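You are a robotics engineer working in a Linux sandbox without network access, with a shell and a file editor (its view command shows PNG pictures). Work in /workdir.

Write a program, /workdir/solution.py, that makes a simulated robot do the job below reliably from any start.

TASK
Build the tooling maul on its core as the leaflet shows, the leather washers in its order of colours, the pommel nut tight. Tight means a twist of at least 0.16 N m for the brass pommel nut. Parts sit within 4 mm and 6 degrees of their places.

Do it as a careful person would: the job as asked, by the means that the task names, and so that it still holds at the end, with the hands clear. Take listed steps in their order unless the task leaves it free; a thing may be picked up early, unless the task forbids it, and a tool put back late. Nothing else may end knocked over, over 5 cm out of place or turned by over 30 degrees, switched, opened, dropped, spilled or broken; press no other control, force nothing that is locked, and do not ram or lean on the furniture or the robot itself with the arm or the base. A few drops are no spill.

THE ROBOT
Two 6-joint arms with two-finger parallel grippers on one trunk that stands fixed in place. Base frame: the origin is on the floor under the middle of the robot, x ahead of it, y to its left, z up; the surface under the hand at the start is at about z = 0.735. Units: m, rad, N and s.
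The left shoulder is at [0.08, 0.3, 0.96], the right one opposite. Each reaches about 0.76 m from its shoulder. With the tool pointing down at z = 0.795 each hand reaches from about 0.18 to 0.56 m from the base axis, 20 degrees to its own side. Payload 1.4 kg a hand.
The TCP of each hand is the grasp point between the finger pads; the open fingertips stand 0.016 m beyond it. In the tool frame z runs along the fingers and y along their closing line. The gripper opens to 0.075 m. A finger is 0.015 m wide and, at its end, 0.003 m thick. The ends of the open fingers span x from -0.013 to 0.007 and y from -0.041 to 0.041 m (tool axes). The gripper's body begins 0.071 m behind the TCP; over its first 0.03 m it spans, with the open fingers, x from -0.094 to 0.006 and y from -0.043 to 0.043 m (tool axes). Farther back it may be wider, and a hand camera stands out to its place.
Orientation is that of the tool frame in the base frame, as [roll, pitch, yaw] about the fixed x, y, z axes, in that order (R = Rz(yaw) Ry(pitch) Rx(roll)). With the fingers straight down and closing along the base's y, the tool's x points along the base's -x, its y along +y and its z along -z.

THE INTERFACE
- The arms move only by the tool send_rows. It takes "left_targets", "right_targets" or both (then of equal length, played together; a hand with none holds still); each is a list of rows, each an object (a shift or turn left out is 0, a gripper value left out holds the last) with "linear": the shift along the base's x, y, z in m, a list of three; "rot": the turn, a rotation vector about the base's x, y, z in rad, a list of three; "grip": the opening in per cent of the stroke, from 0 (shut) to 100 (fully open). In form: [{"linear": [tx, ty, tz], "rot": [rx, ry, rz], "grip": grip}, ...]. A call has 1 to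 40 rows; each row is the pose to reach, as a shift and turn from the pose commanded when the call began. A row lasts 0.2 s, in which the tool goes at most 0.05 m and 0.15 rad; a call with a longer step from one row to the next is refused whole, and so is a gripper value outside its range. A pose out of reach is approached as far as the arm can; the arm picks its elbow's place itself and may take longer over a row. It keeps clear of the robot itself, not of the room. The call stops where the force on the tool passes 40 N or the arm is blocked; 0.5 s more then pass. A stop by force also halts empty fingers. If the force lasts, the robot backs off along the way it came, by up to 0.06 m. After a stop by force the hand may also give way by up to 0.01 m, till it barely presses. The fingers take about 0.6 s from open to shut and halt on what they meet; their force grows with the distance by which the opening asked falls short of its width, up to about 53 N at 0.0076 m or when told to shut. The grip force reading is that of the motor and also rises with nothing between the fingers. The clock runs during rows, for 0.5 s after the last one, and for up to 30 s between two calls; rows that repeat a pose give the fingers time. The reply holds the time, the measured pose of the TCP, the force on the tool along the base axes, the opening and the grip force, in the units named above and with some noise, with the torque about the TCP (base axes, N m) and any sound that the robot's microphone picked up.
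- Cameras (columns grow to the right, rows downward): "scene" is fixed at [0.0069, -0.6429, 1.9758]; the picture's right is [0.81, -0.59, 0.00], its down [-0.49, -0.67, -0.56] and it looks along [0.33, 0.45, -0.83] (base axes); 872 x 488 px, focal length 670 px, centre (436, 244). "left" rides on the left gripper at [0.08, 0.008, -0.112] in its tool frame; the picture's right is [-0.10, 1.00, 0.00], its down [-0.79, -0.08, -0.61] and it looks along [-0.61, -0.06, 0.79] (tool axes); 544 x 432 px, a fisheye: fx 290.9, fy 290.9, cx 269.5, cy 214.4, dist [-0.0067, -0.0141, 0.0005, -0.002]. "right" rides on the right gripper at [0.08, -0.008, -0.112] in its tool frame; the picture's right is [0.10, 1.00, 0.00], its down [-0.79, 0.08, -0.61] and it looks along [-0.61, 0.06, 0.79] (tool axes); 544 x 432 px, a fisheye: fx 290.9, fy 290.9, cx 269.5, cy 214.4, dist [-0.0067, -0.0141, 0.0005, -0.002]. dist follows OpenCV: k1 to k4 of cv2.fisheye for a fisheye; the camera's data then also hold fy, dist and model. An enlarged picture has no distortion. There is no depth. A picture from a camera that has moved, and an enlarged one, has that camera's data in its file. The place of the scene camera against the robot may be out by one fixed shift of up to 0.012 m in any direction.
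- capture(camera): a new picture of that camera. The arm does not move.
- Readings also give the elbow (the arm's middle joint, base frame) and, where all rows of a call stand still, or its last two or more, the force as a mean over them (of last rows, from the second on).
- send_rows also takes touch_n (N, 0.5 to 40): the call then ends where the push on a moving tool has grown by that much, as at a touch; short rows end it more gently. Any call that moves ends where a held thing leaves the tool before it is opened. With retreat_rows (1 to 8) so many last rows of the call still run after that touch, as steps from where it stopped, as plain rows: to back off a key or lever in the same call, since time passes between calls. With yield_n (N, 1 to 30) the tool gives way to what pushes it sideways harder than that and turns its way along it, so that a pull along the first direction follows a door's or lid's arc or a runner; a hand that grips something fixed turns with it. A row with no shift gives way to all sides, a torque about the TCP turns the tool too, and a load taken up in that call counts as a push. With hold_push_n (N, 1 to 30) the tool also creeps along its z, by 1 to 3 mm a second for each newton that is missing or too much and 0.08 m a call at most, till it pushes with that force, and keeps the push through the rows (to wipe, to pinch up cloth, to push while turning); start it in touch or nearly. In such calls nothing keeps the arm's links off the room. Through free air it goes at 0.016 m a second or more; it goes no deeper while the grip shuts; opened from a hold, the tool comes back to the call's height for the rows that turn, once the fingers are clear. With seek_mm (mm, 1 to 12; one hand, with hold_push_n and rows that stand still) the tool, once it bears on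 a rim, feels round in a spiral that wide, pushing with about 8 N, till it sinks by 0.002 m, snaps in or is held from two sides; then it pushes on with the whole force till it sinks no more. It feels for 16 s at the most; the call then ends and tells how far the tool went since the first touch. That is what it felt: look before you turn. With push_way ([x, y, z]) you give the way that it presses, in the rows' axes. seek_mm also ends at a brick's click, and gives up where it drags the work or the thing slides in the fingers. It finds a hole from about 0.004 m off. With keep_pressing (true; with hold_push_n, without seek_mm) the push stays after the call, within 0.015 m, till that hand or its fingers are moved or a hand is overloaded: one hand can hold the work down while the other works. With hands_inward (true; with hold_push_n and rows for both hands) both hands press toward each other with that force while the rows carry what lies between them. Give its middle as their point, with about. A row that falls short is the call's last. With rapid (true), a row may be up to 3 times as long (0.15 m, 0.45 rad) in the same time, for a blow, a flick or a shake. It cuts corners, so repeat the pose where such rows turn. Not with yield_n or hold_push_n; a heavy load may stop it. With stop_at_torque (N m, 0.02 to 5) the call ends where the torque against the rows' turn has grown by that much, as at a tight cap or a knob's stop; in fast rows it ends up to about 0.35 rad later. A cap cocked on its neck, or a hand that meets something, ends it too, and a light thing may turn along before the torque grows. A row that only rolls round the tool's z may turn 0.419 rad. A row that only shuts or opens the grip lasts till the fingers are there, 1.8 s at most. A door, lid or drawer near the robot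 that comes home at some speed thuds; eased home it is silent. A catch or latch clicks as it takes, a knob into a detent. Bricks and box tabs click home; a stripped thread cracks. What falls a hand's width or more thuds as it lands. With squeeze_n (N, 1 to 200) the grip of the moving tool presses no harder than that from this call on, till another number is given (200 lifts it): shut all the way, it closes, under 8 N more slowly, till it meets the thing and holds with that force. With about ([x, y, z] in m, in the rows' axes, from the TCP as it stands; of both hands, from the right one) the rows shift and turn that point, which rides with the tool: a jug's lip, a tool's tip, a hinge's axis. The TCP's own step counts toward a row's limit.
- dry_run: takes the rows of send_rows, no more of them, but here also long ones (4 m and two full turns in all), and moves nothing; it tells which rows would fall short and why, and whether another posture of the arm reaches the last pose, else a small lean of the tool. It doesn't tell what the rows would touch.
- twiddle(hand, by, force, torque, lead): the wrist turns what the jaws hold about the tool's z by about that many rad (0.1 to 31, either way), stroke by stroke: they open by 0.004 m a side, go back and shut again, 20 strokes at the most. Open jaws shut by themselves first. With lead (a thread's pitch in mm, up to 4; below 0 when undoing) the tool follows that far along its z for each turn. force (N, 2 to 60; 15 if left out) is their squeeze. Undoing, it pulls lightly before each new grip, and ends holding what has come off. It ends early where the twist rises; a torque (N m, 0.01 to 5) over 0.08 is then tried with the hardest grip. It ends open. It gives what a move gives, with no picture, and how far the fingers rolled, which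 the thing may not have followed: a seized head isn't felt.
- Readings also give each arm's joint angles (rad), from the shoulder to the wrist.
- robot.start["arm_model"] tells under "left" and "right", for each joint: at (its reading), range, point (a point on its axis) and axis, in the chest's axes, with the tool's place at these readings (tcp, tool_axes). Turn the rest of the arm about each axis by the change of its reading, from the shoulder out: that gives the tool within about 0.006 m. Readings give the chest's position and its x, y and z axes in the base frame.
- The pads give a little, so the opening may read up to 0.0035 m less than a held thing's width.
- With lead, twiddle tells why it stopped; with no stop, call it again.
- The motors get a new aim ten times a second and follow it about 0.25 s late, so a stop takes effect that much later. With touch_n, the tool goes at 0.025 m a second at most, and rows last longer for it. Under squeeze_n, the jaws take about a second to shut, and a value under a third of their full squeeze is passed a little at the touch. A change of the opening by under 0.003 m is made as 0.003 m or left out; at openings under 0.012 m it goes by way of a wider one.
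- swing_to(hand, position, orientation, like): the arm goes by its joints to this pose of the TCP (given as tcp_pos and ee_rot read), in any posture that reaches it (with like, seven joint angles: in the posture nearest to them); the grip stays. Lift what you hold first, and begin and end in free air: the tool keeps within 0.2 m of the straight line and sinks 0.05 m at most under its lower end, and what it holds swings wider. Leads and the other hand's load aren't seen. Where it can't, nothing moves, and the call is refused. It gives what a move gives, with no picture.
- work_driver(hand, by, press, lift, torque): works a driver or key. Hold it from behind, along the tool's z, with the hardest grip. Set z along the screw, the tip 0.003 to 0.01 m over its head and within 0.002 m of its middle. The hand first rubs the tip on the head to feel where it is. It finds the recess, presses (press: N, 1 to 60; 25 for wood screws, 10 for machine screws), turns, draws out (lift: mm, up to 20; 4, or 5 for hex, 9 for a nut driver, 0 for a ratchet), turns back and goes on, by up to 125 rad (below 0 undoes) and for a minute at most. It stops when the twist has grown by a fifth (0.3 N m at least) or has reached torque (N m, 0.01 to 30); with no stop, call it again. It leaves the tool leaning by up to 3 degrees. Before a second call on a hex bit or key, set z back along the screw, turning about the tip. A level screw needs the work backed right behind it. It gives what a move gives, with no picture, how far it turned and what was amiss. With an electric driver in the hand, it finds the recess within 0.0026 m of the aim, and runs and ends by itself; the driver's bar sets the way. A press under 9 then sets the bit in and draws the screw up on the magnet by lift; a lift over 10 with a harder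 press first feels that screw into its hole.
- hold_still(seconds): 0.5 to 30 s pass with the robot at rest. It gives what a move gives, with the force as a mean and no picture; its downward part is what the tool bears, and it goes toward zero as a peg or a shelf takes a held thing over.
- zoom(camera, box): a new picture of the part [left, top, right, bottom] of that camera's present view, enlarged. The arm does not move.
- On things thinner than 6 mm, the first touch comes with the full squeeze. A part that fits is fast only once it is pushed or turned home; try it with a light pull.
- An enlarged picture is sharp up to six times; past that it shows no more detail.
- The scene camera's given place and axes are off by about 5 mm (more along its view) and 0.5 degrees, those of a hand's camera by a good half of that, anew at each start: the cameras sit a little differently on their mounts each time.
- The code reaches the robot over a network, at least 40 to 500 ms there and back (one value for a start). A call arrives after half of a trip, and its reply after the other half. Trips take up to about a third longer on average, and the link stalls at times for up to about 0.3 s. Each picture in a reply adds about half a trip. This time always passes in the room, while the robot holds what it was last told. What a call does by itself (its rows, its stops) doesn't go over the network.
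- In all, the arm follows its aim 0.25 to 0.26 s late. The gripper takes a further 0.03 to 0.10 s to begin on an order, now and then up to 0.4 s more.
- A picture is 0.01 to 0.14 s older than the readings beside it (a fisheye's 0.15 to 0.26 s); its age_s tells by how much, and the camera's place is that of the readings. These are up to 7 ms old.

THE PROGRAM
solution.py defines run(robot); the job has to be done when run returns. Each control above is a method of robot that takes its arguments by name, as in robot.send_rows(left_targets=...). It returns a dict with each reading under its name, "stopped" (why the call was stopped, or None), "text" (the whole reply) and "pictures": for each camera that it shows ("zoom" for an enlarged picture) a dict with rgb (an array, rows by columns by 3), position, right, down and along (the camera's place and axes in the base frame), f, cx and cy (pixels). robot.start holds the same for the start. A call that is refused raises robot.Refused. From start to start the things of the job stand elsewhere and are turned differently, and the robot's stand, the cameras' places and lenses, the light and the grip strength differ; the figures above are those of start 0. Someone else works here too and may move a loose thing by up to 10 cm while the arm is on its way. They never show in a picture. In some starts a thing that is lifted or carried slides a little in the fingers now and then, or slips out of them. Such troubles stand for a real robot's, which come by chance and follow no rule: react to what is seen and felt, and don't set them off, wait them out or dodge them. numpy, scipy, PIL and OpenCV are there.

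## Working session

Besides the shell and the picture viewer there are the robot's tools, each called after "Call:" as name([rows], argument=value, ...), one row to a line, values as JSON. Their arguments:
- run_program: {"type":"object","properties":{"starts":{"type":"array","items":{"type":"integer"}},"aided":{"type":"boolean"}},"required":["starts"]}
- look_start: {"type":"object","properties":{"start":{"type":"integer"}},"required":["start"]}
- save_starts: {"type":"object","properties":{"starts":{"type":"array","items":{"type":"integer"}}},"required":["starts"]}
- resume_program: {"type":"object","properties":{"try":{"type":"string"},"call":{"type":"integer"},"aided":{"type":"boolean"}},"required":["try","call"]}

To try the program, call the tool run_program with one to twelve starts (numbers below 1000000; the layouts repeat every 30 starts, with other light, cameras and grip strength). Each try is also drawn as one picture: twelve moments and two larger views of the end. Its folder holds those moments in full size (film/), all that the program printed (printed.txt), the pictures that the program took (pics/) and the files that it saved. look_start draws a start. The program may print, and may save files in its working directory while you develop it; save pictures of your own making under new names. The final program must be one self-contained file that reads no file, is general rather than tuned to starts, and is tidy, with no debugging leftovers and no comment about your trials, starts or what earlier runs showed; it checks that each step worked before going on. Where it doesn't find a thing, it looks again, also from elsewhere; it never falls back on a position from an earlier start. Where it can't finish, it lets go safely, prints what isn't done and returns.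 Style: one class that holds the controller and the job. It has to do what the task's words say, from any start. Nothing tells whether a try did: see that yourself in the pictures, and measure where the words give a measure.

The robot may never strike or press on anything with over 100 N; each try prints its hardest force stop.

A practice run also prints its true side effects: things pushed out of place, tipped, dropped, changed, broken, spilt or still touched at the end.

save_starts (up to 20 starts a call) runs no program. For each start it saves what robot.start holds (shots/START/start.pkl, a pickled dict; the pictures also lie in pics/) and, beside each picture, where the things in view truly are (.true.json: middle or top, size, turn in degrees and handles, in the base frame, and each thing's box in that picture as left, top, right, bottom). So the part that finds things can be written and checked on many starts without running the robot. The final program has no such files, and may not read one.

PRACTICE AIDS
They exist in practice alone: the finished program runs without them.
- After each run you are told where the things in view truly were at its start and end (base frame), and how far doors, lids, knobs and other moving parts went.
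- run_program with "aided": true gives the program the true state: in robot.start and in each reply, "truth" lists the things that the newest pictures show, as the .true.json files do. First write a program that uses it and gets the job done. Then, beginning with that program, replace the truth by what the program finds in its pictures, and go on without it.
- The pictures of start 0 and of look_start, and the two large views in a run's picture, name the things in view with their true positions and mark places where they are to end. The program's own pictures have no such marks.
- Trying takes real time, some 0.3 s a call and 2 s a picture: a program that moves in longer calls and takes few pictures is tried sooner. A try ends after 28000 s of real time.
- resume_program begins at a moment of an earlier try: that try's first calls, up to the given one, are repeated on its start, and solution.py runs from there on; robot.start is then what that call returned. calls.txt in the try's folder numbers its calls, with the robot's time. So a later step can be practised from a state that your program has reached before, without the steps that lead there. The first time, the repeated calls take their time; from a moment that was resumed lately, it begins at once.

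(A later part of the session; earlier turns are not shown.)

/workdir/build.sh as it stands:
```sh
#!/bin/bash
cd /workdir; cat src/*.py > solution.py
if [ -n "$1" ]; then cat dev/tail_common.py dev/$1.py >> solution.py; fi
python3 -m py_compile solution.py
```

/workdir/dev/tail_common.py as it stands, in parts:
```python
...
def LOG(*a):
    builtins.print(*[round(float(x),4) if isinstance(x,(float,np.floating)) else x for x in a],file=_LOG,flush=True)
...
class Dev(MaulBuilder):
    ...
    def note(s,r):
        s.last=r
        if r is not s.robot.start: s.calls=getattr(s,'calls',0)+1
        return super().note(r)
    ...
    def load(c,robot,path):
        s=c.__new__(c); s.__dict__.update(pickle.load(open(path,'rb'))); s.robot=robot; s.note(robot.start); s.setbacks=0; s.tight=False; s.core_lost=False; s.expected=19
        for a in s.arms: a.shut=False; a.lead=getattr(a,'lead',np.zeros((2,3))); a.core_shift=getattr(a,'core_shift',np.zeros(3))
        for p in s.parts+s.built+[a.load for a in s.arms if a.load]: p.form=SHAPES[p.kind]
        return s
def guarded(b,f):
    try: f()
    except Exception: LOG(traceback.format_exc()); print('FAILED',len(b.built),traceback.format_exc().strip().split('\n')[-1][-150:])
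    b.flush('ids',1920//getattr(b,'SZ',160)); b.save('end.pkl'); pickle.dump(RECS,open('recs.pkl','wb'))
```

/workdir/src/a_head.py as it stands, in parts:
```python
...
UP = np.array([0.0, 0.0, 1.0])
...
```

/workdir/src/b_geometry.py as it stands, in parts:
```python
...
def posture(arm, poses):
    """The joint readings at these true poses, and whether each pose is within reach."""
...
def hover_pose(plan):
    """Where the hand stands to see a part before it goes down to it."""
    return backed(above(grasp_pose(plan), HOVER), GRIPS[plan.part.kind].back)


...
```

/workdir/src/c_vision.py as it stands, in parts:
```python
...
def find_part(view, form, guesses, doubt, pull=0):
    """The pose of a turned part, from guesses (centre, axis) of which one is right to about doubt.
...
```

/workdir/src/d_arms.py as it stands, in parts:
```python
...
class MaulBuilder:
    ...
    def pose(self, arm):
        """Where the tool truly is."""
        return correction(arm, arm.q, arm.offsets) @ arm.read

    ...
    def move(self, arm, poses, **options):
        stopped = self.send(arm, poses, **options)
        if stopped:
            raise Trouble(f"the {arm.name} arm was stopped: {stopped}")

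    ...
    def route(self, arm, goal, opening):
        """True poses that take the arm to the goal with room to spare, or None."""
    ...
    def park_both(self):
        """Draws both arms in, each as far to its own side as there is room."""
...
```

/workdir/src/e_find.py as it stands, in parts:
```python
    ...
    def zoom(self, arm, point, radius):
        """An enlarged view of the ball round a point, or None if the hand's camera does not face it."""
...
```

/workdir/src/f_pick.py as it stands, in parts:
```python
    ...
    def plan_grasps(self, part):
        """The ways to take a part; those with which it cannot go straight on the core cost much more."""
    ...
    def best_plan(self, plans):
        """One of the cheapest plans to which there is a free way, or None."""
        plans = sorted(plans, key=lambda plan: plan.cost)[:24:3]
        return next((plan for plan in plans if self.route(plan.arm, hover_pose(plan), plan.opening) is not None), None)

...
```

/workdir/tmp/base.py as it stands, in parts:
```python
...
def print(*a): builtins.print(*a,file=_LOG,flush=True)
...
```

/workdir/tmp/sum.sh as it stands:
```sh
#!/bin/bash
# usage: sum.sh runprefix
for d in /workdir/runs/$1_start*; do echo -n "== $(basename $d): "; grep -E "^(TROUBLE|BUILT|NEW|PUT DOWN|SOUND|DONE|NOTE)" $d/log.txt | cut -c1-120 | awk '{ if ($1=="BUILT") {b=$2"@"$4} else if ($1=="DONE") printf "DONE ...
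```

```bash
cd /workdir; tmp/sum.sh 038 | cut -c1-150 | head -60; awk '/^BUILT 17/{f=1} f' runs/038_start47/log.txt | grep -v "^  send" | head -40 | cut -c1-170; grep -E "^(calib|camera)" runs/038_start47/log.txt | cut -c1-220
```

```text
== 038_start47: 
  [after ] TROUBLE the head is no longer where it was 
  [after ] NEW head [0.5967 0.2323 0.7766] 
  [after 11@585] TROUBLE the black is no longer where it was 
  [after 11@585] NEW black [ 0.5149 -0.1885  0.7471] 
  [after 11@585] TROUBLE the black is no longer where it was 
  [after 11@585] NEW black [ 0.5153 -0.1893  0.7468] 
  [after 17@824] TROUBLE the black is no longer where it was 
  [after 17@824] NEW black [ 0.5151 -0.1891  0.747 ] 
  [after 17@824] TROUBLE lost sight of the black 
  [after 17@824] TROUBLE the black is no longer where it was 
  [after 17@824] NEW black [ 0.5149 -0.1887  0.747 ] 
  [after 17@824] TROUBLE the black is no longer where it was 
  [after 17@824] NEW black [ 0.5152 -0.1893  0.7471] 
  [after 17@824] TROUBLE the black is no longer where it was 
  [after 17@824] NEW black [ 0.5147 -0.1893  0.747 ] 
  [after 17@824] TROUBLE the black is no longer where it was 
  [after 17@824] NEW black [ 0.515  -0.1886  0.7469] 
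  [after 17@824] TROUBLE the black is no longer where it was 
  [after 17@824] NEW black [ 0.5148 -0.1882  0.7469] 
  [after 17@824] TROUBLE the black is no longer where it was 
  [after 17@824] NEW black [ 0.5151 -0.1888  0.747 ] 
  [after 17@824] TROUBLE the black is no longer where it was 
  [after 17@824] NEW black [ 0.5149 -0.1881  0.7469] 
  [after 17@824] TROUBLE the black is no longer where it was  last 17@824
== 038_start50: 
  [after 1@304] PUT DOWN [ 0.5917 -0.1145  0.762 ] 0 
  [after 1@304] TROUBLE the fingers missed the guard 
  [after 15@715] TROUBLE there is no room to reach the tan as planned 
  [after 15@715] TROUBLE there is no room to reach the tan as planned 
  [after 18@828] TROUBLE the nut is no longer where it was DONE@988 last 19@985
== 038_start53: 
  [after ] TROUBLE the head is no longer where it was 
  [after ] NEW head [0.4904 0.2677 0.7755] 
  [after 18@775] NOTE pull 0.002 DONE@932 last 19@929
== 038_start55: DONE@909 last 19@906
== 038_start56: 
  [after 5@418] TROUBLE lost sight of the tan 
  [after 5@418] TROUBLE the tan is no longer where it was 
  [after 5@418] NEW tan [0.473  0.3108 0.7475] DONE@953 last 19@950
== 038_start57: DONE@911 last 19@908
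== 038_start58: 
  [after 8@493] TROUBLE lost sight of the black 
  [after 8@493] TROUBLE the black is no longer where it was 
  [after 8@493] NEW black [ 0.4932 -0.256   0.7468] 
  [after 18@834] NOTE pull 0.0016 DONE@999 last 19@996
== 038_start59: DONE@900 last 19@897
BUILT 17 call 824 cpu 135
PICK black [ 0.5153 -0.1893  0.7479] left [ 0. 50.  0.] 1.5416 
TROUBLE the black is no longer where it was
fit 180 black OK [ 0.5151 -0.1891  0.747 ] 0.71 z-0.9 t0.2 [0.14 0.12] True
NEW black [ 0.5151 -0.1891  0.747 ]
PICK black [ 0.5151 -0.1891  0.7479] left [ 0. 50.  0.] 1.5337 
fit 181 black OK [ 0.5095 -0.1888  0.7361] 0.61 z-11.8 t1.4 [0.16 0.16] True
again 182 black [ 0.5142 -0.1881  0.737 ] d [4.7 0.7 0.8] 3.0 tilt 3.2 0.12
TROUBLE lost sight of the black
PICK black [ 0.5151 -0.1891  0.7479] left [10. 50.  0.] 1.8305 
TROUBLE the black is no longer where it was
fit 183 black OK [ 0.5149 -0.1887  0.747 ] 0.71 z-0.9 t0.2 [0.14 0.12] True
NEW black [ 0.5149 -0.1887  0.747 ]
PICK black [ 0.5149 -0.1887  0.7479] left [10. 50.  0.] 1.7082 
TROUBLE the black is no longer where it was
fit 184 black OK [ 0.5152 -0.1893  0.7471] 0.71 z-0.8 t0.2 [0.13 0.12] True
NEW black [ 0.5152 -0.1893  0.7471]
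PICK black [ 0.5152 -0.1893  0.7479] left [-10.  50.   0.] 1.7441 
TROUBLE the black is no longer where it was
fit 185 black OK [ 0.5147 -0.1893  0.747 ] 0.70 z-0.9 t0.2 [0.13 0.12] True
NEW black [ 0.5147 -0.1893  0.747 ]
PICK black [ 0.5147 -0.1893  0.7479] left [-10.  50.   0.] 1.7366 
TROUBLE the black is no longer where it was
fit 186 black OK [ 0.515  -0.1886  0.7469] 0.73 z-1.0 t0.2 [0.13 0.13] True
NEW black [ 0.515  -0.1886  0.7469]
PICK black [ 0.515  -0.1886  0.7479] left [ 0. 50.  0.] 1.5452 
TROUBLE the black is no longer where it was
fit 187 black OK [ 0.5148 -0.1882  0.7469] 0.71 z-1.0 t0.2 [0.13 0.13] True
NEW black [ 0.5148 -0.1882  0.7469]
PICK black [ 0.5148 -0.1882  0.7479] left [ 0. 50.  0.] 1.5309 
TROUBLE the black is no longer where it was
fit 188 black OK [ 0.5151 -0.1888  0.747 ] 0.74 z-0.9 t0.2 [0.13 0.13] True
NEW black [ 0.5151 -0.1888  0.747 ]
PICK black [ 0.5151 -0.1888  0.7479] left [10. 50.  0.] 1.7531 
TROUBLE the black is no longer where it was
fit 189 black OK [ 0.5149 -0.1881  0.7469] 0.69 z-1.0 t0.2 [0.14 0.13] True
NEW black [ 0.5149 -0.1881  0.7469]
PICK black [ 0.5149 -0.1881  0.7479] left [10. 50.  0.] 1.7305 
TROUBLE the black is no longer where it was
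Traceback (most recent call last):
camera left [ 1.0146 -2.1852  3.4135] 0.5029
camera right [-3.5908  0.1168  5.25  ] 0.5636
calib [-0.  -0.1 -0.1 -6.5 -0.2 -1.  -0.1 -0.8  0.2] [-0.  -0.  -0.  -1.5 -0.4  2.6  0.1  0.8 -0.2] 0.744 14 None None cpu 9.4
calib [-0.  -1.6  0.  -5.1  0.1 -0.8  1.2 -0.8  2.9] [ 0.  -0.9  0.1 -0.8 -0.2  3.2 -1.2  0.8  1.2] 0.7436 18 [0.4971 0.1071 0.7541] (array([0.4941, 0.1101]), array([0.17 , 0.368])) cpu 18.6
calib [-0.  -0.9  1.3 -7.1  0.1 -0.8  1.3 -0.7  1.8] [ 0.1 -0.9  2.4 -3.2 -0.1  3.3 -1.3  0.7  1.4] 0.7437 19 [0.4988 0.1075 0.7541] (array([0.4958, 0.109 ]), array([0.17  , 0.3695])) cpu 26.1
calib [-0.1  0.  -0.2 -6.5  0.2 -0.7  1.1 -0.4  0.2] [-0.1 -0.4  1.5 -2.7 -0.1  3.2 -1.1  0.4  0.7] 0.7439 19 [0.5005 0.1082 0.7545] (array([0.4975, 0.1097]), array([0.173 , 0.3695])) cpu 34.8
calib [ 0.1  0.2 -0.5 -6.3  0.1 -0.7  0.7 -0.2 -0.1] [ 0.1 -0.4  1.3 -2.4 -0.1  3.2 -0.7  0.2  0.8] 0.7439 19 [0.4999 0.1074 0.7546] (array([0.4969, 0.1089]), array([0.173 , 0.3695])) cpu 43.1
calib [ 0.1  0.1 -0.4 -6.3  0.1 -0.7  0.7 -0.3 -0. ] [ 0.1 -0.5  1.4 -2.5 -0.1  3.2 -0.7  0.3  0.9] 0.7439 19 [0.5    0.1074 0.7546] (array([0.497 , 0.1089]), array([0.173 , 0.3695])) cpu 51.2
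calib [ 0.1  0.  -0.5 -6.2  0.1 -0.7  0.6 -0.4  0.1] [ 0.1 -0.4  0.8 -1.9 -0.1  3.1 -0.6  0.4  0.7] 0.7439 19 [0.4998 0.1075 0.7547] (array([0.4968, 0.109 ]), array([0.173 , 0.3695])) cpu 59.6
```

```bash
cd /workdir; awk '/^BUILT 17/{f=1} f' runs/038_start47/log.txt | head -24 | cut -c1-200; python3 - <<'E'
import pickle,numpy as np
np.set_printoptions(precision=3,suppress=True,linewidth=200)
R=pickle.load(open('/workdir/runs/038_start47/recs.pkl','rb'))
for r in R:
    if 824<r['call']<880: print(r['call'],r['arm'],r['q'])
E
ls runs/038_start47 | head -40; ls runs/038_start47/pics | wc -l
```

```text
BUILT 17 call 824 cpu 135
  send 825 l [0.3376 0.3546 0.9306] err [ 3.1 -0.7  0.4] [ 0.1 -0.5  0. ] F [2.7 0.2 0.3] M [0.01, -0.01, 0.0] w 0.0474 t 1089.5 
PICK black [ 0.5153 -0.1893  0.7479] left [ 0. 50.  0.] 1.5416 
  send 826 l [0.3376 0.3546 0.9306] err [ 3.1 -0.7  0.4] [ 0.1 -0.5  0. ] F [2.4 0.4 0.7] M [0.02, -0.05, -0.02] w 0.0474 t 1090.8 
  send 827 l [ 0.5083 -0.1817  0.8222] err [-1.6  1.3 -3.7] [ 0.9  0.6 -0.4] F [ 8.4 -8.3 -1.7] M [0.07, 0.04, -0.02] w 0.0474 t 1097.9 
TROUBLE the black is no longer where it was
  send 829 l [ 0.5077 -0.1819  0.8217] err [-0.6 -0.2 -0.5] [ 0.1  0.  -0.1] F [ 2.6 -3.  -0.2] M [0.0, 0.02, -0.03] w 0.0474 t 1099.7 
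  send 830 l [ 0.5074 -0.1826  0.8304] err [-0.2 -0.7 -3.4] [0. 0. 0.] F [ 8.5 -7.8 -1.2] M [0.03, 0.02, -0.04] w 0.0474 t 1100.7 
  send 831 r [ 0.3339 -0.3563  0.9296] err [-0.1 -0.1  0. ] [-0.  0. -0.] F [ 0.9 -0.8  0.2] M [0.03, -0.01, -0.02] w 0.0155 t 1102.2 
  send 832 l [0.3304 0.2983 0.9299] err [ 0.3 -1.6 -0.1] [-0.1 -0.   0.2] F [-2.8 -0.3 -1.4] M [0.03, 0.0, 0.02] w 0.0474 t 1108.7 
  send 850 r [ 0.3315 -0.3007  0.9302] err [ 1.4 -0.7  0.1] [ 0.2 -0.1 -0.2] F [-4.1  0.3 -1.6] M [0.04, -0.01, -0.02] w 0.0155 t 1118.3 
fit 180 black OK [ 0.5151 -0.1891  0.747 ] 0.71 z-0.9 t0.2 [0.14 0.12] True
NEW black [ 0.5151 -0.1891  0.747 ]
  send 869 l [0.334  0.3541 0.9305] err [-0.6 -1.1  0.5] [0.1 0.1 0.1] F [3.3 0.8 0.3] M [0.04, -0.02, 0.03] w 0.0474 t 1128.2 
  send 870 r [ 0.3339 -0.3557  0.9307] err [-0.7  0.1  0.7] [-0.1  0.4  0. ] F [ 2.8 -0.4  0.6] M [0.0, 0.05, -0.04] w 0.0155 t 1130.0 
PICK black [ 0.5151 -0.1891  0.7479] left [ 0. 50.  0.] 1.5337 
  send 871 l [0.3339 0.354  0.9304] err [-0.7 -1.2  0.5] [0.1 0.1 0.1] F [2.3 0.5 0.1] M [-0.01, -0.01, -0.01] w 0.0474 t 1131.4 
  send 872 l [ 0.5071 -0.1818  0.8274] err [-2.5  1.   1.3] [ 0.4  0.2 -0.4] F [ 4.9 -4.   0.2] M [0.07, 0.06, -0.02] w 0.0474 t 1138.5 
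fit 181 black OK [ 0.5095 -0.1888  0.7361] 0.61 z-11.8 t1.4 [0.16 0.16] True
  send 875 l [ 0.5035 -0.1819  0.7625] err [-0.6  0.9  1. ] [ 0.4  0.  -0.1] F [-4.3  2.5  1.6] M [0.04, 0.03, 0.02] w 0.0474 t 1142.6 
  send 876 l [ 0.5035 -0.1833  0.762 ] err [-0.9  0.2  1.2] [ 0.3 -0.1 -0.2] F [-4.4  4.6  1.7] M [0.02, -0.01, -0.02] w 0.0474 t 1145.1 
again 182 black [ 0.5142 -0.1881  0.737 ] d [4.7 0.7 0.8] 3.0 tilt 3.2 0.12
TROUBLE lost sight of the black
  send 878 l [ 0.5032 -0.1833  0.7621] err [-0.4  0.   0.1] [ 0. -0.  0.] F [-0.4  1.8  1.2] M [0.04, 0.02, -0.03] w 0.0474 t 1146.8 
825 left [-0.18  -0.038  2.084  0.805  1.576  0.035]
826 left [-0.18  -0.038  2.084  0.805  1.578  0.035]
827 left [ 0.782  1.286  0.625  0.49   1.536 -0.016]
829 left [ 0.782  1.285  0.627  0.492  1.536 -0.017]
830 left [ 0.784  1.286  0.59   0.531  1.536 -0.017]
831 right [-0.188 -0.126  2.154  0.74   1.58  -0.042]
832 left [0.    0.101 1.918 1.038 1.567 0.017]
850 right [ 0.005  0.023  1.988  0.955  1.573 -0.045]
869 left [-0.178 -0.045  2.089  0.813  1.58   0.035]
870 right [-0.187 -0.122  2.145  0.75   1.581 -0.042]
871 left [-0.178 -0.045  2.089  0.813  1.58   0.035]
872 left [ 0.784  1.257  0.668  0.468  1.538 -0.016]
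875 left [ 0.789  1.368  0.688  0.358  1.545 -0.009]
876 left [ 0.791  1.375  0.679  0.358  1.545 -0.009]
878 left [ 0.791  1.372  0.684  0.354  1.545 -0.009]
879 left [ 0.791  1.267  0.621  0.524  1.545 -0.01 ]
calls.txt
end.pkl
film
film.png
ids0.jpg
ids1.jpg
ids2.jpg
ids3.jpg
log.txt
pics
printed.txt
recs.pkl
solution.py
state0.pkl
state1.pkl
state10.pkl
state11.pkl
state12.pkl
state13.pkl
state14.pkl
state15.pkl
state16.pkl
state17.pkl
state2.pkl
state3.pkl
state4.pkl
state5.pkl
state6.pkl
state7.pkl
state8.pkl
state9.pkl
survey0.jpg
survey1.jpg
1640
```

```bash
cd /workdir; ls runs/038_start47/pics | grep -E "^(82[6-9]|87[2-7])"; grep -E "^(82[7-9]|87[2-7])" runs/038_start47/calls.txt | cut -c1-200; python3 - <<'E'
import cv2,glob,numpy as np
fs=sorted(f for n in (828,873,874,877) for f in glob.glob(f'/workdir/runs/038_start47/pics/{n}_*.png'))
print(fs)
ims=[cv2.resize(cv2.imread(f),(400,400))[::-1,::-1] for f in fs]
cv2.imwrite('/workdir/tmp/v.png',np.hstack(ims))
E
```

```text
828_zoom.json
828_zoom.png
829_left.json
829_left.png
872_zoom.json
872_zoom.png
873_zoom.json
873_zoom.png
877_zoom.json
877_zoom.png
827 1097.9 s send_rows
828 1098.1 s zoom
829 1099.7 s send_rows
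872 1138.5 s send_rows
873 1138.7 s zoom
874 1139.0 s capture
875 1142.6 s send_rows
876 1145.1 s send_rows
877 1145.2 s zoom
['/workdir/runs/038_start47/pics/828_zoom.png', '/workdir/runs/038_start47/pics/873_zoom.png', '/workdir/runs/038_start47/pics/877_zoom.png']
```

View /workdir/tmp/v.png

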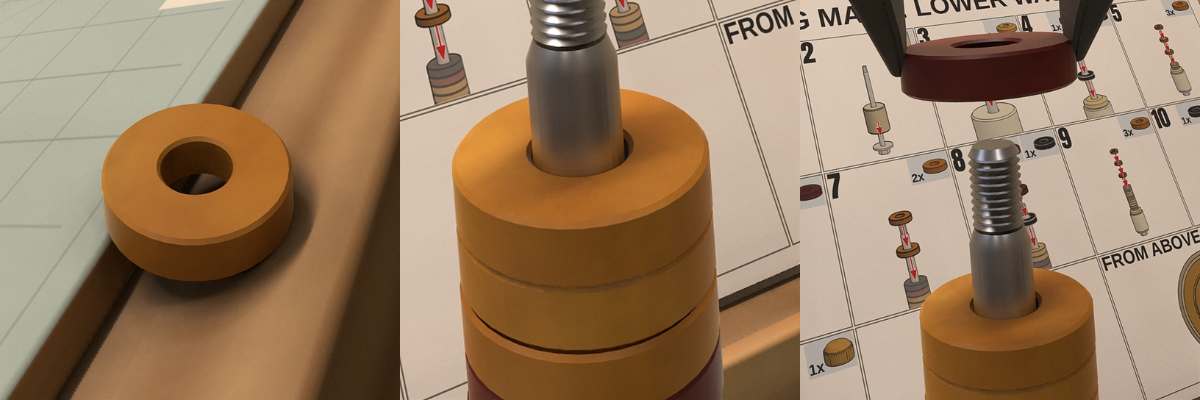

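```bash
cd /workdir; python3 - <<'E'
import cv2,glob,json,numpy as np
fs=sorted(glob.glob('/workdir/runs/038_start47/pics/*_zoom.json'),key=lambda f:int(f.split('/')[-1].split('_')[0]))
out=[]
for f in fs:
    j=json.load(open(f)); p=np.array(j['position'])
    if p[1]<-0.03 and p[1]>-0.15 and 0.36<p[0]<0.47 and p[2]<0.88 and j['along'][1]<-0.4: out.append((f,p,j['f']))
print(len(out))
for f,p,ff in out[-14:]: print(f[-14:],p,ff)
ims=[cv2.resize(cv2.imread(f[:-4]+'png'),(300,300))[::-1,::-1] for f,_,_ in out[-12:]]
ims+=[ims[0]*0]*(-len(ims)%6)
cv2.imwrite('/workdir/tmp/v.png',np.vstack([np.hstack(ims[i:i+6]) for i in range(0,len(ims),6)]))
E
```

```text
20
/864_zoom.json [ 0.3877 -0.0897  0.7802] 1725.2
/866_zoom.json [ 0.3883 -0.0891  0.7689] 1828.0
/870_zoom.json [ 0.3907 -0.091   0.8082] 1504.2
/887_zoom.json [ 0.4349 -0.0601  0.8308] 1179.6
/933_zoom.json [ 0.4331 -0.0598  0.8345] 1167.0
/937_zoom.json [ 0.4296 -0.0616  0.7723] 1720.3
/944_zoom.json [ 0.4167 -0.076   0.8339] 1252.4
/992_zoom.json [ 0.4166 -0.0764  0.8316] 1186.7
1039_zoom.json [ 0.4529 -0.0477  0.8306] 1150.2
1086_zoom.json [ 0.4526 -0.047   0.8305] 1193.7
1133_zoom.json [ 0.4354 -0.0587  0.8326] 1169.3
1180_zoom.json [ 0.4334 -0.0599  0.8317] 1175.0
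1228_zoom.json [ 0.4155 -0.0781  0.8324] 1177.3
1274_zoom.json [ 0.4163 -0.0771  0.835 ] 1155.7
```

View /workdir/tmp/v.png

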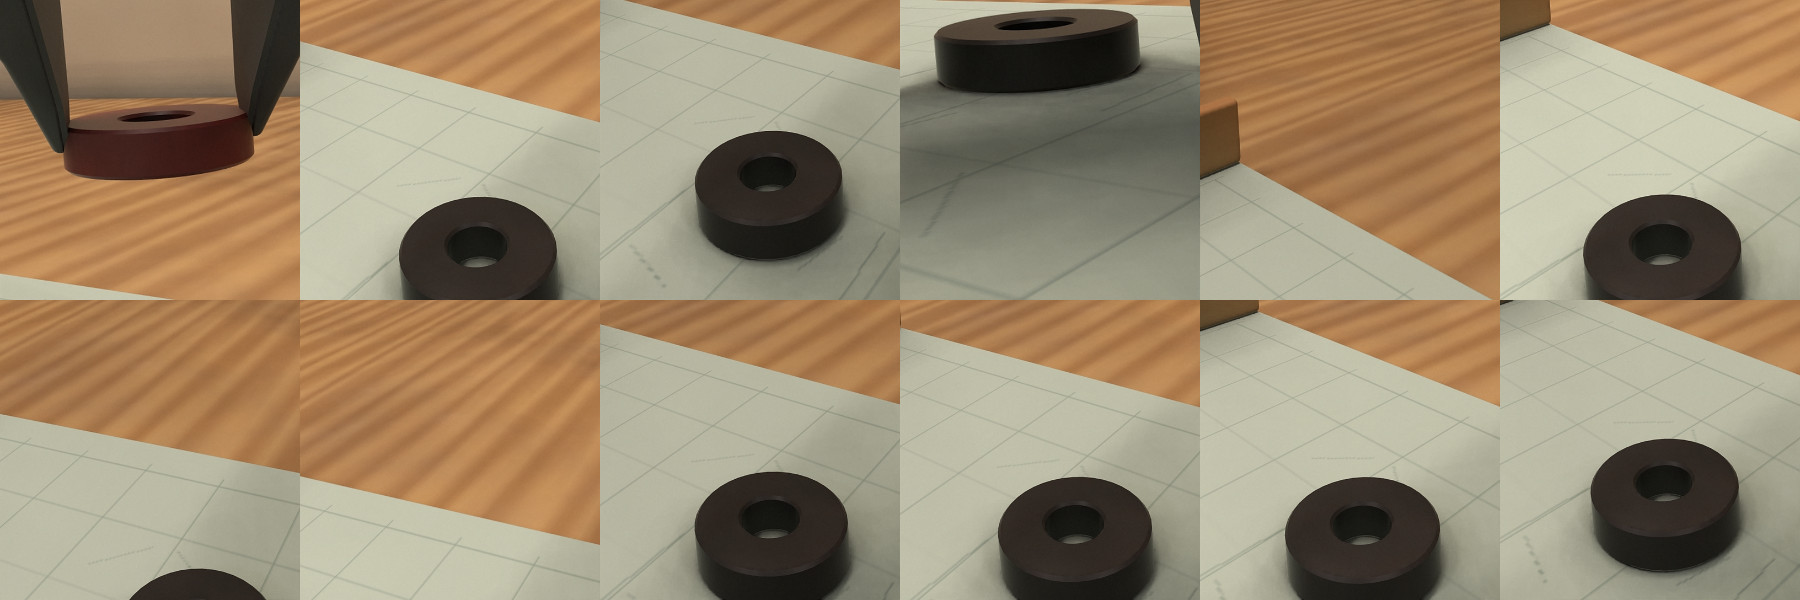

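```bash
cd /workdir; for n in 887 933 944 1086 1039; do python3 -c "
import json;j=json.load(open('runs/038_start47/pics/${n}_zoom.json'));print($n,{k:v for k,v in j.items() if k in('age_s','position','along','time_s')})"; done; python3 - <<'E'
import pickle,numpy as np,sys
sys.path.insert(0,'/workdir'); 
np.set_printoptions(precision=4,suppress=True,linewidth=200)
R=pickle.load(open('/workdir/runs/038_start47/recs.pkl','rb'))
import json
for r in R:
    if r['call']>824 and r['arm']=='left' and r['q'][0]>0.6: 
        cam=r['read']@np.array([0.08,0.008,-0.112,1]); print(r['call'],r['q'],cam[:3],r['F'])
E
```

```text
887 {'position': [0.4349, -0.0601, 0.8308], 'along': [0.6284, -0.7593, -0.1695], 'age_s': 0.186}
933 {'position': [0.4331, -0.0598, 0.8345], 'along': [0.6286, -0.7607, -0.1619], 'age_s': 0.174}
944 {'position': [0.4167, -0.076, 0.8339], 'along': [0.7483, -0.633, -0.1985], 'age_s': 0.183}
1086 {'position': [0.4526, -0.047, 0.8305], 'along': [0.4907, -0.8554, -0.1659], 'age_s': 0.166}
1039 {'position': [0.4529, -0.0477, 0.8306], 'along': [0.4912, -0.8573, -0.1543], 'age_s': 0.169}
827 [ 0.782  1.286  0.625  0.49   1.536 -0.016] [ 0.4344 -0.0604  0.8308] [ 8.4 -8.3 -1.7]
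829 [ 0.782  1.285  0.627  0.492  1.536 -0.017] [ 0.434  -0.0606  0.8306] [ 2.6 -3.  -0.2]
830 [ 0.784  1.286  0.59   0.531  1.536 -0.017] [ 0.4338 -0.0613  0.8395] [ 8.5 -7.8 -1.2]
872 [ 0.784  1.257  0.668  0.468  1.538 -0.016] [ 0.4331 -0.0604  0.8344] [ 4.9 -4.   0.2]
875 [ 0.789  1.368  0.688  0.358  1.545 -0.009] [ 0.4291 -0.0609  0.7732] [-4.3  2.5  1.6]
876 [ 0.791  1.375  0.679  0.358  1.545 -0.009] [ 0.4293 -0.0621  0.7722] [-4.4  4.6  1.7]
878 [ 0.791  1.372  0.684  0.354  1.545 -0.009] [ 0.4289 -0.0621  0.7723] [-0.4  1.8  1.2]
879 [ 0.791  1.267  0.621  0.524  1.545 -0.01 ] [ 0.4288 -0.0619  0.841 ] [ 4.5 -4.7 -0.3]
883 [0.813 1.349 0.497 0.599 1.693 0.117] [ 0.4155 -0.0758  0.8311] [ 7.3 -7.5 -2.6]
885 [0.812 1.353 0.499 0.597 1.693 0.115] [ 0.4154 -0.0746  0.8284] [-3.9  4.2  0.7]
886 [0.813 1.346 0.435 0.667 1.693 0.115] [ 0.4155 -0.0749  0.848 ] [ 4.9 -4.6 -1.4]
930 [0.813 1.29  0.613 0.504 1.695 0.117] [ 0.4164 -0.0774  0.8316] [ 8.  -8.3 -1.7]
932 [0.813 1.297 0.6   0.515 1.695 0.117] [ 0.4167 -0.0765  0.8312] [ 4.9 -4.6 -0.2]
933 [0.813 1.285 0.59  0.534 1.695 0.117] [ 0.4166 -0.0768  0.8394] [ 4.7 -4.4 -2.6]
976 [ 0.754  1.302  0.586  0.517  1.382 -0.14 ] [ 0.4528 -0.0481  0.8306] [ 7.1 -6.6 -1.8]
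978 [ 0.756  1.319  0.56   0.536  1.382 -0.14 ] [ 0.4515 -0.0487  0.829 ] [ 6.7 -5.8 -1.1]
979 [ 0.756  1.323  0.515  0.592  1.382 -0.14 ] [ 0.45   -0.0478  0.8388] [ 7.2 -7.5 -2.5]
1023 [ 0.752  1.323  0.548  0.552  1.381 -0.14 ] [ 0.4519 -0.0469  0.8302] [ 8.  -7.  -0.3]
1025 [ 0.754  1.326  0.546  0.548  1.381 -0.138] [ 0.4515 -0.0478  0.8292] [ 4.6 -5.1 -0.9]
1026 [ 0.756  1.321  0.511  0.59   1.382 -0.138] [ 0.4502 -0.0485  0.84  ] [ 0.8 -0.5  0. ]
1069 [ 0.778  1.274  0.641  0.483  1.536 -0.014] [ 0.435  -0.0592  0.8326] [ 7.6 -6.6 -0.6]
1071 [ 0.777  1.264  0.668  0.468  1.536 -0.014] [ 0.4346 -0.0573  0.8308] [ 3.9 -4.3 -0.7]
1072 [ 0.777  1.25   0.661  0.489  1.536 -0.016] [ 0.4347 -0.0567  0.8401] [ 2.6 -2.6 -1.6]
1116 [ 0.784  1.278  0.637  0.487  1.538 -0.014] [ 0.4331 -0.0603  0.8314] [ 8.3 -6.6 -1.7]
1118 [ 0.784  1.274  0.651  0.476  1.538 -0.014] [ 0.4325 -0.0605  0.8302] [-0.7 -0.4 -0.5]
1119 [ 0.785  1.271  0.621  0.511  1.539 -0.014] [ 0.4321 -0.0611  0.8396] [ 2.9 -2.6 -0.7]
1163 [0.815 1.283 0.621 0.497 1.693 0.124] [ 0.4152 -0.0788  0.8323] [ 6.4 -5.6 -0.6]
1165 [0.819 1.271 0.658 0.476 1.693 0.124] [ 0.413  -0.0779  0.8295] [-0.4 -0.1 -0.5]
1166 [0.82  1.26  0.641 0.508 1.693 0.122] [ 0.4122 -0.0783  0.8394] [ 0.  -0.6 -2.9]
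1209 [0.815 1.269 0.642 0.487 1.693 0.119] [ 0.416  -0.0778  0.835 ] [ 4.4 -4.4  0. ]
```

```bash
cd /workdir; cat > dev/t_x.py <<'E'
def run(robot):
    b=Dev.load(robot,'/workdir/runs/038_start47/state17.pkl'); b.SZ=192
    def job():
        b.park_both(); part=[p for p in b.parts if p.name=='black'][0]
        for sb in (0,2):
            b.setbacks=sb
            plan=b.best_plan(b.plan_grasps(part)); arm=plan.arm
            path=b.route(arm,hover_pose(plan),arm.opening)
            LOG(posture(arm,path)[0][:,2], path[:,2,3])
            b.move(arm,path,rest=2)
            for i in range(10):
                v=b.zoom(arm,part.centre,0.06)
                f=find_part(v,part.form,[(part.centre,UP)],0.04)
                LOG(i,b.last['time_s'],arm.q,b.pose(arm)[:3,3],arm.force,((f.centre-part.centre)*1e3).round(1),round(f.score,2))
                if i==6: b.note(robot.hold_still(seconds=1))
            b.park_both()
    guarded(b,job)
E
./build.sh t_x
```

```text
(no output)
```

Call:
resume_program(try="038_start47", call=824)

```text
start 47: the program ran to its end; ended at 1097 s after 3 calls; force stops 0; side effects: none; picture: runs/039_start47/film.png
truly, at the start (base frame, m): cream maul head middle [0.5, 0.228, 0.777], turned -64.0 degrees; brass guard middle [0.625, -0.004, 0.75], turned 96.0 degrees; black leather washer middle [0.441, 0.446, 0.748], turned 104.0 degrees; burgundy leather washer middle [0.455, -0.221, 0.748], turned -111.0 degrees; tan leather washer middle [0.372, 0.277, 0.748], turned -13.0 degrees; tan leather washer middle [0.337, -0.001, 0.748], turned -170.0 degrees; tan leather washer middle [0.53, 0.46, 0.748], turned 119.0 degrees; burgundy leather washer middle [0.327, -0.066, 0.748], turned 179.0 degrees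; black leather washer middle [0.566, 0.034, 0.748], turned 165.0 degrees; tan leather washer middle [0.313, 0.251, 0.744], turned 81.0 degrees; tan leather washer middle [0.386, 0.16, 0.748], turned -133.0 degrees; black leather washer middle [0.515, -0.188, 0.748], turned -116.0 degrees; burgundy leather washer middle [0.415, -0.162, 0.748], turned -40.0 degrees; tan leather washer middle [0.625, 0.386, 0.748], turned -97.0 degrees; tan leather washer middle [0.336, -0.149, 0.748], turned 72.0 degrees; tan leather washer middle [0.441, 0.354, 0.748], turned 99.0 degrees
truly, at the end (base frame, m): cream maul head middle [0.499, 0.107, 0.801], turned -79.0 degrees; brass guard middle [0.5, 0.107, 0.84], turned 81.0 degrees; black leather washer middle [0.5, 0.107, 0.85], turned 59.0 degrees; burgundy leather washer middle [0.5, 0.107, 0.961], turned -93.0 degrees; tan leather washer middle [0.5, 0.107, 0.866], turned -33.0 degrees; tan leather washer middle [0.5, 0.107, 0.905], turned -135.0 degrees; tan leather washer middle [0.499, 0.107, 0.937], turned 66.0 degrees; burgundy leather washer middle [0.5, 0.107, 0.858], turned -150.0 degrees; black leather washer middle [0.5, 0.107, 0.921], turned 134.0 degrees; tan leather washer middle [0.499, 0.107, 0.953], turned 117.0 degrees; tan leather washer middle [0.5, 0.107, 0.881], turned -136.0 degrees; black leather washer middle [0.515, -0.188, 0.748], turned -116.0 degrees; burgundy leather washer middle [0.5, 0.107, 0.929], turned 2.0 degrees; tan leather washer middle [0.5, 0.107, 0.945], turned -136.0 degrees; tan leather washer middle [0.5, 0.107, 0.913], turned 107.0 degrees; tan leather washer middle [0.5, 0.107, 0.874], turned 67.0 degrees
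FAILED 17 KeyError: 'time_s'
```

```bash
cd /workdir; cat runs/039_start47/log.txt | head -8 | cut -c1-700; python3 - <<'E'
s=open('/workdir/dev/t_x.py').read()
s=s.replace("LOG(i,b.last['time_s'],arm.q,b.pose(arm)[:3,3],arm.force,","LOG(i,list(b.last) if i==0 else '',b.last['pictures']['zoom'].get('age_s'),v.pos,v.R[:,2],")
open('/workdir/dev/t_x.py','w').write(s)
E
./build.sh t_x
```

```text
  send 825 l [0.337  0.3549 0.9305] err [ 2.5 -0.4  0.4] [ 0.  -0.2  0.2] F [0.7 0.7 0.5] M [-0.01, -0.01, 0.06] w 0.0474 t 1089.4 
[2.0974 2.118  2.1386 2.1591 2.1797 2.2003 2.2208 2.2414 2.2115 2.0918 1.9722 1.8525 1.7328 1.6132 1.4935 1.3738 1.2542 1.1345 1.0148 0.8952 0.7755 0.656 ] [0.9277 0.9235 0.9194 0.9154 0.9115 0.9076 0.9037 0.9    0.902  0.9083 0.9123 0.914  0.9135 0.9107 0.9059 0.899  0.8904 0.8801 0.8684 0.8553 0.8412 0.8263]
  send 826 l [ 0.5092 -0.1812  0.8246] err [-0.7  1.8 -1.4] [ 0.6  0.4 -0.1] F [ 6.  -5.7 -0.1] M [0.03, 0.1, 0.03] w 0.0474 t 1097.2 
Traceback (most recent call last):
  File "solution.py", line 1554, in guarded
    try: f()
         ~^^
  File "solution.py", line 1570, in job
```

Call:
resume_program(try="038_start47", call=824)

```text
start 47: the program ran to its end; ended at 1128 s after 27 calls; force stops 0; side effects: none; picture: runs/040_start47/film.png
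truly, at the start (base frame, m): cream maul head middle [0.5, 0.228, 0.777], turned -64.0 degrees; brass guard middle [0.625, -0.004, 0.75], turned 96.0 degrees; black leather washer middle [0.441, 0.446, 0.748], turned 104.0 degrees; burgundy leather washer middle [0.455, -0.221, 0.748], turned -111.0 degrees; tan leather washer middle [0.372, 0.277, 0.748], turned -13.0 degrees; tan leather washer middle [0.337, -0.001, 0.748], turned -170.0 degrees; tan leather washer middle [0.53, 0.46, 0.748], turned 119.0 degrees; burgundy leather washer middle [0.327, -0.066, 0.748], turned 179.0 degrees; black leather washer middle [0.566, 0.034, 0.748], turned 165.0 degrees; tan leather washer middle [0.313, 0.251, 0.744], turned 81.0 degrees; tan leather washer middle [0.386, 0.16, 0.748], turned -133.0 degrees; black leather washer middle [0.515, -0.188, 0.748], turned -116.0 degrees; burgundy leather washer middle [0.415, -0.162, 0.748], turned -40.0 degrees; tan leather washer middle [0.625, 0.386, 0.748], turned -97.0 degrees; tan leather washer middle [0.336, -0.149, 0.748], turned 72.0 degrees; tan leather washer middle [0.441, 0.354, 0.748], turned 99.0 degrees
truly, at the end (base frame, m): cream maul head middle [0.499, 0.107, 0.801], turned -79.0 degrees; brass guard middle [0.5, 0.107, 0.84], turned 81.0 degrees; black leather washer middle [0.5, 0.107, 0.85], turned 59.0 degrees; burgundy leather washer middle [0.5, 0.107, 0.961], turned -93.0 degrees; tan leather washer middle [0.5, 0.107, 0.866], turned -33.0 degrees; tan leather washer middle [0.5, 0.107, 0.905], turned -135.0 degrees; tan leather washer middle [0.499, 0.107, 0.937], turned 66.0 degrees; burgundy leather washer middle [0.5, 0.107, 0.858], turned -150.0 degrees; black leather washer middle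 [0.5, 0.107, 0.921], turned 134.0 degrees; tan leather washer middle [0.499, 0.107, 0.953], turned 117.0 degrees; tan leather washer middle [0.5, 0.107, 0.881], turned -136.0 degrees; black leather washer middle [0.515, -0.188, 0.748], turned -116.0 degrees; burgundy leather washer middle [0.5, 0.107, 0.929], turned 2.0 degrees; tan leather washer middle [0.5, 0.107, 0.945], turned -136.0 degrees; tan leather washer middle [0.5, 0.107, 0.913], turned 107.0 degrees; tan leather washer middle [0.5, 0.107, 0.874], turned 67.0 degrees
```

```bash
cd /workdir; cut -c1-260 runs/040_start47/log.txt; tail -28 runs/040_start47/calls.txt | cut -c1-40 | tr '\n' ';'
```

```text
  send 825 l [0.3368 0.3553 0.9306] err [ 2.3 -0.   0.5] [-0.  -0.3  0. ] F [ 0.2  0.1 -0.8] M [0.03, 0.0, 0.07] w 0.0474 t 1089.4 
[2.0974 2.118  2.1386 2.1591 2.1797 2.2003 2.2208 2.2414 2.2115 2.0918 1.9722 1.8525 1.7328 1.6132 1.4935 1.3738 1.2542 1.1345 1.0148 0.8952 0.7755 0.656 ] [0.9277 0.9235 0.9194 0.9154 0.9115 0.9076 0.9037 0.9    0.902  0.9083 0.9123 0.914  0.9135 0.9107 0.905
  send 826 l [ 0.5091 -0.1811  0.8236] err [-0.8  1.8 -2.4] [0.6 0.5 0. ] F [ 6.  -5.9 -1.1] M [0.04, 0.07, 0.01] w 0.0474 t 1097.1 
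0 ['stopped', 'text', '1.97 times; it has an f, cx and cy of its own', 'pictures'] 0.179 [ 0.4217 -0.0777  0.8333] [ 0.6356 -0.7703 -0.0516] [ -8.4   4.4 -24.8] 0.18
1  0.178 [ 0.4218 -0.0779  0.8334] [ 0.6356 -0.7704 -0.0504] [-2.8 -1.1 -8.7] 0.72
2  0.19 [ 0.4214 -0.0773  0.8319] [ 0.6351 -0.7705 -0.055 ] [ 2.8 -6.9 -0.3] 0.72
3  0.179 [ 0.4214 -0.0773  0.8319] [ 0.6351 -0.7704 -0.0551] [ 4.7 -8.9  3.3] 0.75
4  0.168 [ 0.4214 -0.0773  0.8319] [ 0.6351 -0.7704 -0.0551] [ 4.7 -8.9  3.3] 0.75
5  0.181 [ 0.4214 -0.0773  0.8319] [ 0.6351 -0.7704 -0.0551] [ 4.7 -8.8  3.3] 0.74
6  0.17 [ 0.4214 -0.0773  0.8319] [ 0.6351 -0.7704 -0.0551] [ 4.7 -8.9  3.3] 0.74
7  0.181 [ 0.4214 -0.0773  0.8319] [ 0.6351 -0.7704 -0.0551] [ 4.7 -8.8  3.2] 0.73
8  0.19 [ 0.4214 -0.0773  0.8319] [ 0.6351 -0.7704 -0.055 ] [ 4.8 -8.9  3.2] 0.74
9  0.189 [ 0.4214 -0.0773  0.8319] [ 0.6351 -0.7704 -0.055 ] [ 4.8 -8.9  3.2] 0.74
  send 838 l [0.3352 0.3547 0.9307] err [ 0.6 -0.6  0.6] [-0.1 -0.2  0.2] F [-3.  -2.1 -0.4] M [0.03, -0.03, 0.02] w 0.0474 t 1108.7 
[2.102  2.1219 2.1418 2.1618 2.1817 2.2017 2.2216 2.2416 2.1817 2.0619 1.9421 1.8223 1.7026 1.5828 1.463  1.3432 1.2235 1.1037 0.9839 0.8641 0.7444 0.6248] [0.9281 0.9239 0.9197 0.9156 0.9116 0.9077 0.9038 0.9    0.9038 0.9097 0.9133 0.9146 0.9137 0.9107 0.905
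  send 839 l [ 0.5081 -0.1818  0.8228] err [-0.8  2.2 -3.2] [ 0.7  0.4 -0.3] F [ 8.2 -8.3 -0.8] M [0.1, 0.09, -0.02] w 0.0474 t 1116.2 
0 ['stopped', 'text', '1.96 times; it has an f, cx and cy of its own', 'pictures'] 0.166 [ 0.4043 -0.0942  0.8321] [ 0.7568 -0.6515 -0.0533] [ -4.8   1.1 -28. ] 0.14
1  0.189 [ 0.4043 -0.0943  0.8321] [ 0.7568 -0.6515 -0.0527] [-3.7 -0.5 -9.9] 0.72
2  0.175 [ 0.4038 -0.0938  0.8311] [ 0.7566 -0.6514 -0.057 ] [ 3.1 -8.1  1.8] 0.75
3  0.164 [ 0.4038 -0.0938  0.8311] [ 0.7566 -0.6514 -0.0572] [ 4.2 -9.3  3.8] 0.72
4  0.163 [ 0.4038 -0.0938  0.8311] [ 0.7566 -0.6514 -0.0572] [ 4.2 -9.2  3.8] 0.74
5  0.175 [ 0.4038 -0.0938  0.8311] [ 0.7566 -0.6514 -0.0572] [ 4.2 -9.3  3.8] 0.73
6  0.188 [ 0.4038 -0.0938  0.8311] [ 0.7566 -0.6514 -0.0571] [ 4.2 -9.3  3.7] 0.75
7  0.165 [ 0.4038 -0.0938  0.8312] [ 0.7566 -0.6514 -0.057 ] [ 4.2 -9.1  3.8] 0.75
8  0.174 [ 0.4038 -0.0938  0.8313] [ 0.7566 -0.6514 -0.057 ] [ 4.3 -9.2  3.8] 0.75
9  0.166 [ 0.4038 -0.0938  0.8313] [ 0.7566 -0.6514 -0.0569] [ 4.3 -9.1  3.8] 0.74
  send 851 l [0.3346 0.356  0.9311] err [0.1 0.6 1. ] [ 0.  -0.2 -0.1] F [ 3.7 -0.3  0.7] M [0.03, 0.01, -0.01] w 0.0474 t 1127.9 
824 1086.2 s zoom;825 1089.4 s send_rows;826 1097.1 s send_rows;827 1097.3 s zoom;828 1097.6 s zoom;829 1097.8 s zoom;830 1098.1 s zoom;831 1098.4 s zoom;832 1098.7 s zoom;833 1099.0 s zoom;834 1100.8 s hold_still;835 1100.9 s zoom;836 1101.2 s zoom;837 1101.5 s zoom;838 1108.7 s send_rows;839 1116.2 s send_rows;840 1116.3 s zoom;841 1116.6 s zoom;842 1117.0 s zoom;843 1117.2 s zoom;844 1117.5 s zoom;845 1117.8 s zoom;846 1118.1 s zoom;847 1119.9 s hold_still;848 1120.0 s zoom;849 1120.4 s zoom;850 1120.7 s zoom;851 1127.9 s send_rows;
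```

```bash
cd /workdir; L=runs/038_start50/log.txt; grep -n -B14 -A3 "fingers missed" $L | cut -c1-170; echo ......; grep -n -B3 -A1 "no room to" $L | grep -v "  send"| cut -c1-170; echo ......; grep -n -B12 -A8 "nut is no longer" $L | grep -v "  send" | cut -c1-170
```

```text
233-  send 324 r [ 0.5915 -0.1162  0.8272] err [-0.2 -0.4 -1.9] [ 0.1 -0.2  0.1] F [ 2.2  0.7 -1.5] M [0.05, -0.05, 0.02] w 0.0619 t 319.1 
234-  send 325 r [ 0.3354 -0.3575  0.9283] err [ 0.7 -1.9 -1.7] [-0.2 -0.1 -0.2] F [-1.8  0.7 -0.6] M [-0.04, -0.01, 0.03] w 0.0619 t 323.5 
235-PICK guard [ 0.599  -0.113   0.7498] left [ 0. 45.  0.] 1.2203 
236-  send 326 l [0.3343 0.3559 0.9296] err [-0.4  0.2 -0.4] [ 0.3 -0.1  0.1] F [-2.2 -1.2 -0.6] M [0.02, -0.02, 0.02] w 0.0619 t 325.1 
237-  send 327 l [ 0.5938 -0.1094  0.8292] err [ 0.7 -0.7  2.4] [-0.5 -0.4  0. ] F [-8.3  6.5  0. ] M [-0.04, -0.04, 0.03] w 0.0619 t 331.7 
238-fit 13 guard OK [ 0.603  -0.1221  0.7555] 0.70 z5.7 t0.7 [0.31 0.93] True
239-  send 331 l [ 0.5978 -0.1162  0.7808] err [0.6 1.1 1.3] [ 0.3 -0.1 -0.1] F [-5.7  4.7  1.3] M [0.04, 0.01, -0.01] w 0.0619 t 336.8 
240-  send 332 l [ 0.5954 -0.1163  0.7758] err [-1.2  1.9 -2.6] [ 0.5  0.2 -0.3] F [ 5.  -3.9 -1.2] M [0.01, 0.01, 0.03] w 0.0619 t 339.3 
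241-  send 333 l [ 0.5975 -0.1177  0.7808] err [-0.7  1.4 -1. ] [ 0.3  0.  -0.3] F [ 0.9 -1.2 -0.4] M [0.01, 0.0, -0.02] w 0.0619 t 341.9 
242-again 14 guard [ 0.6027 -0.1251  0.756 ] d [-0.3 -3.   0.5] 0.1 tilt 0.8 0.63
243-  send 335 l [ 0.5988 -0.1227  0.7722] err [ 0.9 -0.4  2. ] [ 0.  -0.4 -0.4] F [-6.4  5.6  2. ] M [0.0, 0.0, -0.01] w 0.0619 t 344.2 
244-again 15 guard [ 0.6028 -0.1264  0.7556] d [ 0.  -1.4 -0.5] 0.1 tilt 0.8 0.62
245-hold error [2.1436 0.3381 4.5759] [ 0.2284 -0.3613 -0.0007]
246-  send 337 l [ 0.6047 -0.1271  0.7774] err [0. 0. 0.] [0. 0. 0.] F [ 7.3 -5.9 -0.3] M [0.01, 0.06, 0.03] w 0.0 t 347.5 stopped in row 1 (left hand): the held thing le
247:TROUBLE the fingers missed the guard
248-  send 338 l [ 0.6047 -0.1275  0.7773] err [-0.1 -0.4 -0.1] [-0.1 -0.1 -0.1] F [ 6.2 -5.   0.5] M [0.02, 0.0, 0.0] w 0.0 t 349.1 
249-  send 339 l [ 0.6027 -0.1258  0.8335] err [-2.1  1.4 -0.4] [ 0.3  0.5 -0. ] F [-5.6  4.2  0.8] M [-0.07, -0.06, -0.01] w 0.0 t 351.0 
250-  send 340 r [ 0.3355 -0.359   0.9271] err [-0.1 -1.4 -1.4] [ 0.1  0.3 -0.2] F [-2.   1.2  0.1] M [-0.01, 0.06, -0.04] w 0.0619 t 352.6 
......
741-fit 154 tan OK [0.5899 0.121  0.7569] 0.75 z9.1 t1.1 [0.42 0.83] True
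742:TROUBLE there is no room to reach the tan as planned
--
750-fit 155 tan OK [0.5795 0.123  0.75  ] 0.71 z2.2 t0.2 [0.42 0.93] True
751:TROUBLE there is no room to reach the tan as planned
......
868-depth 6.78 True 0.1801
869-lowest -0.0204
873-again 191 black [0.5016 0.1053 0.9698] d [-1.  -1.8 -0.6] 0.3 tilt 0.3 0.63
874-gauge [-0.9893 -1.6485 -0.6247] -0.2426 2.0873
875-BUILT 18 call 828 cpu 118
877-PICK nut [0.6251 0.0396 0.7614] left [-50.  55.   0.] 2.8507 
880:TROUBLE the nut is no longer where it was
885-PICK nut [0.6434 0.0213 0.7554] right [-10.  50.   0.] 1.2704 
888-fit 192 nut OK [0.6457 0.027  0.761 ] 0.58 z5.6 t0.8 [0.24 0.51] True
```

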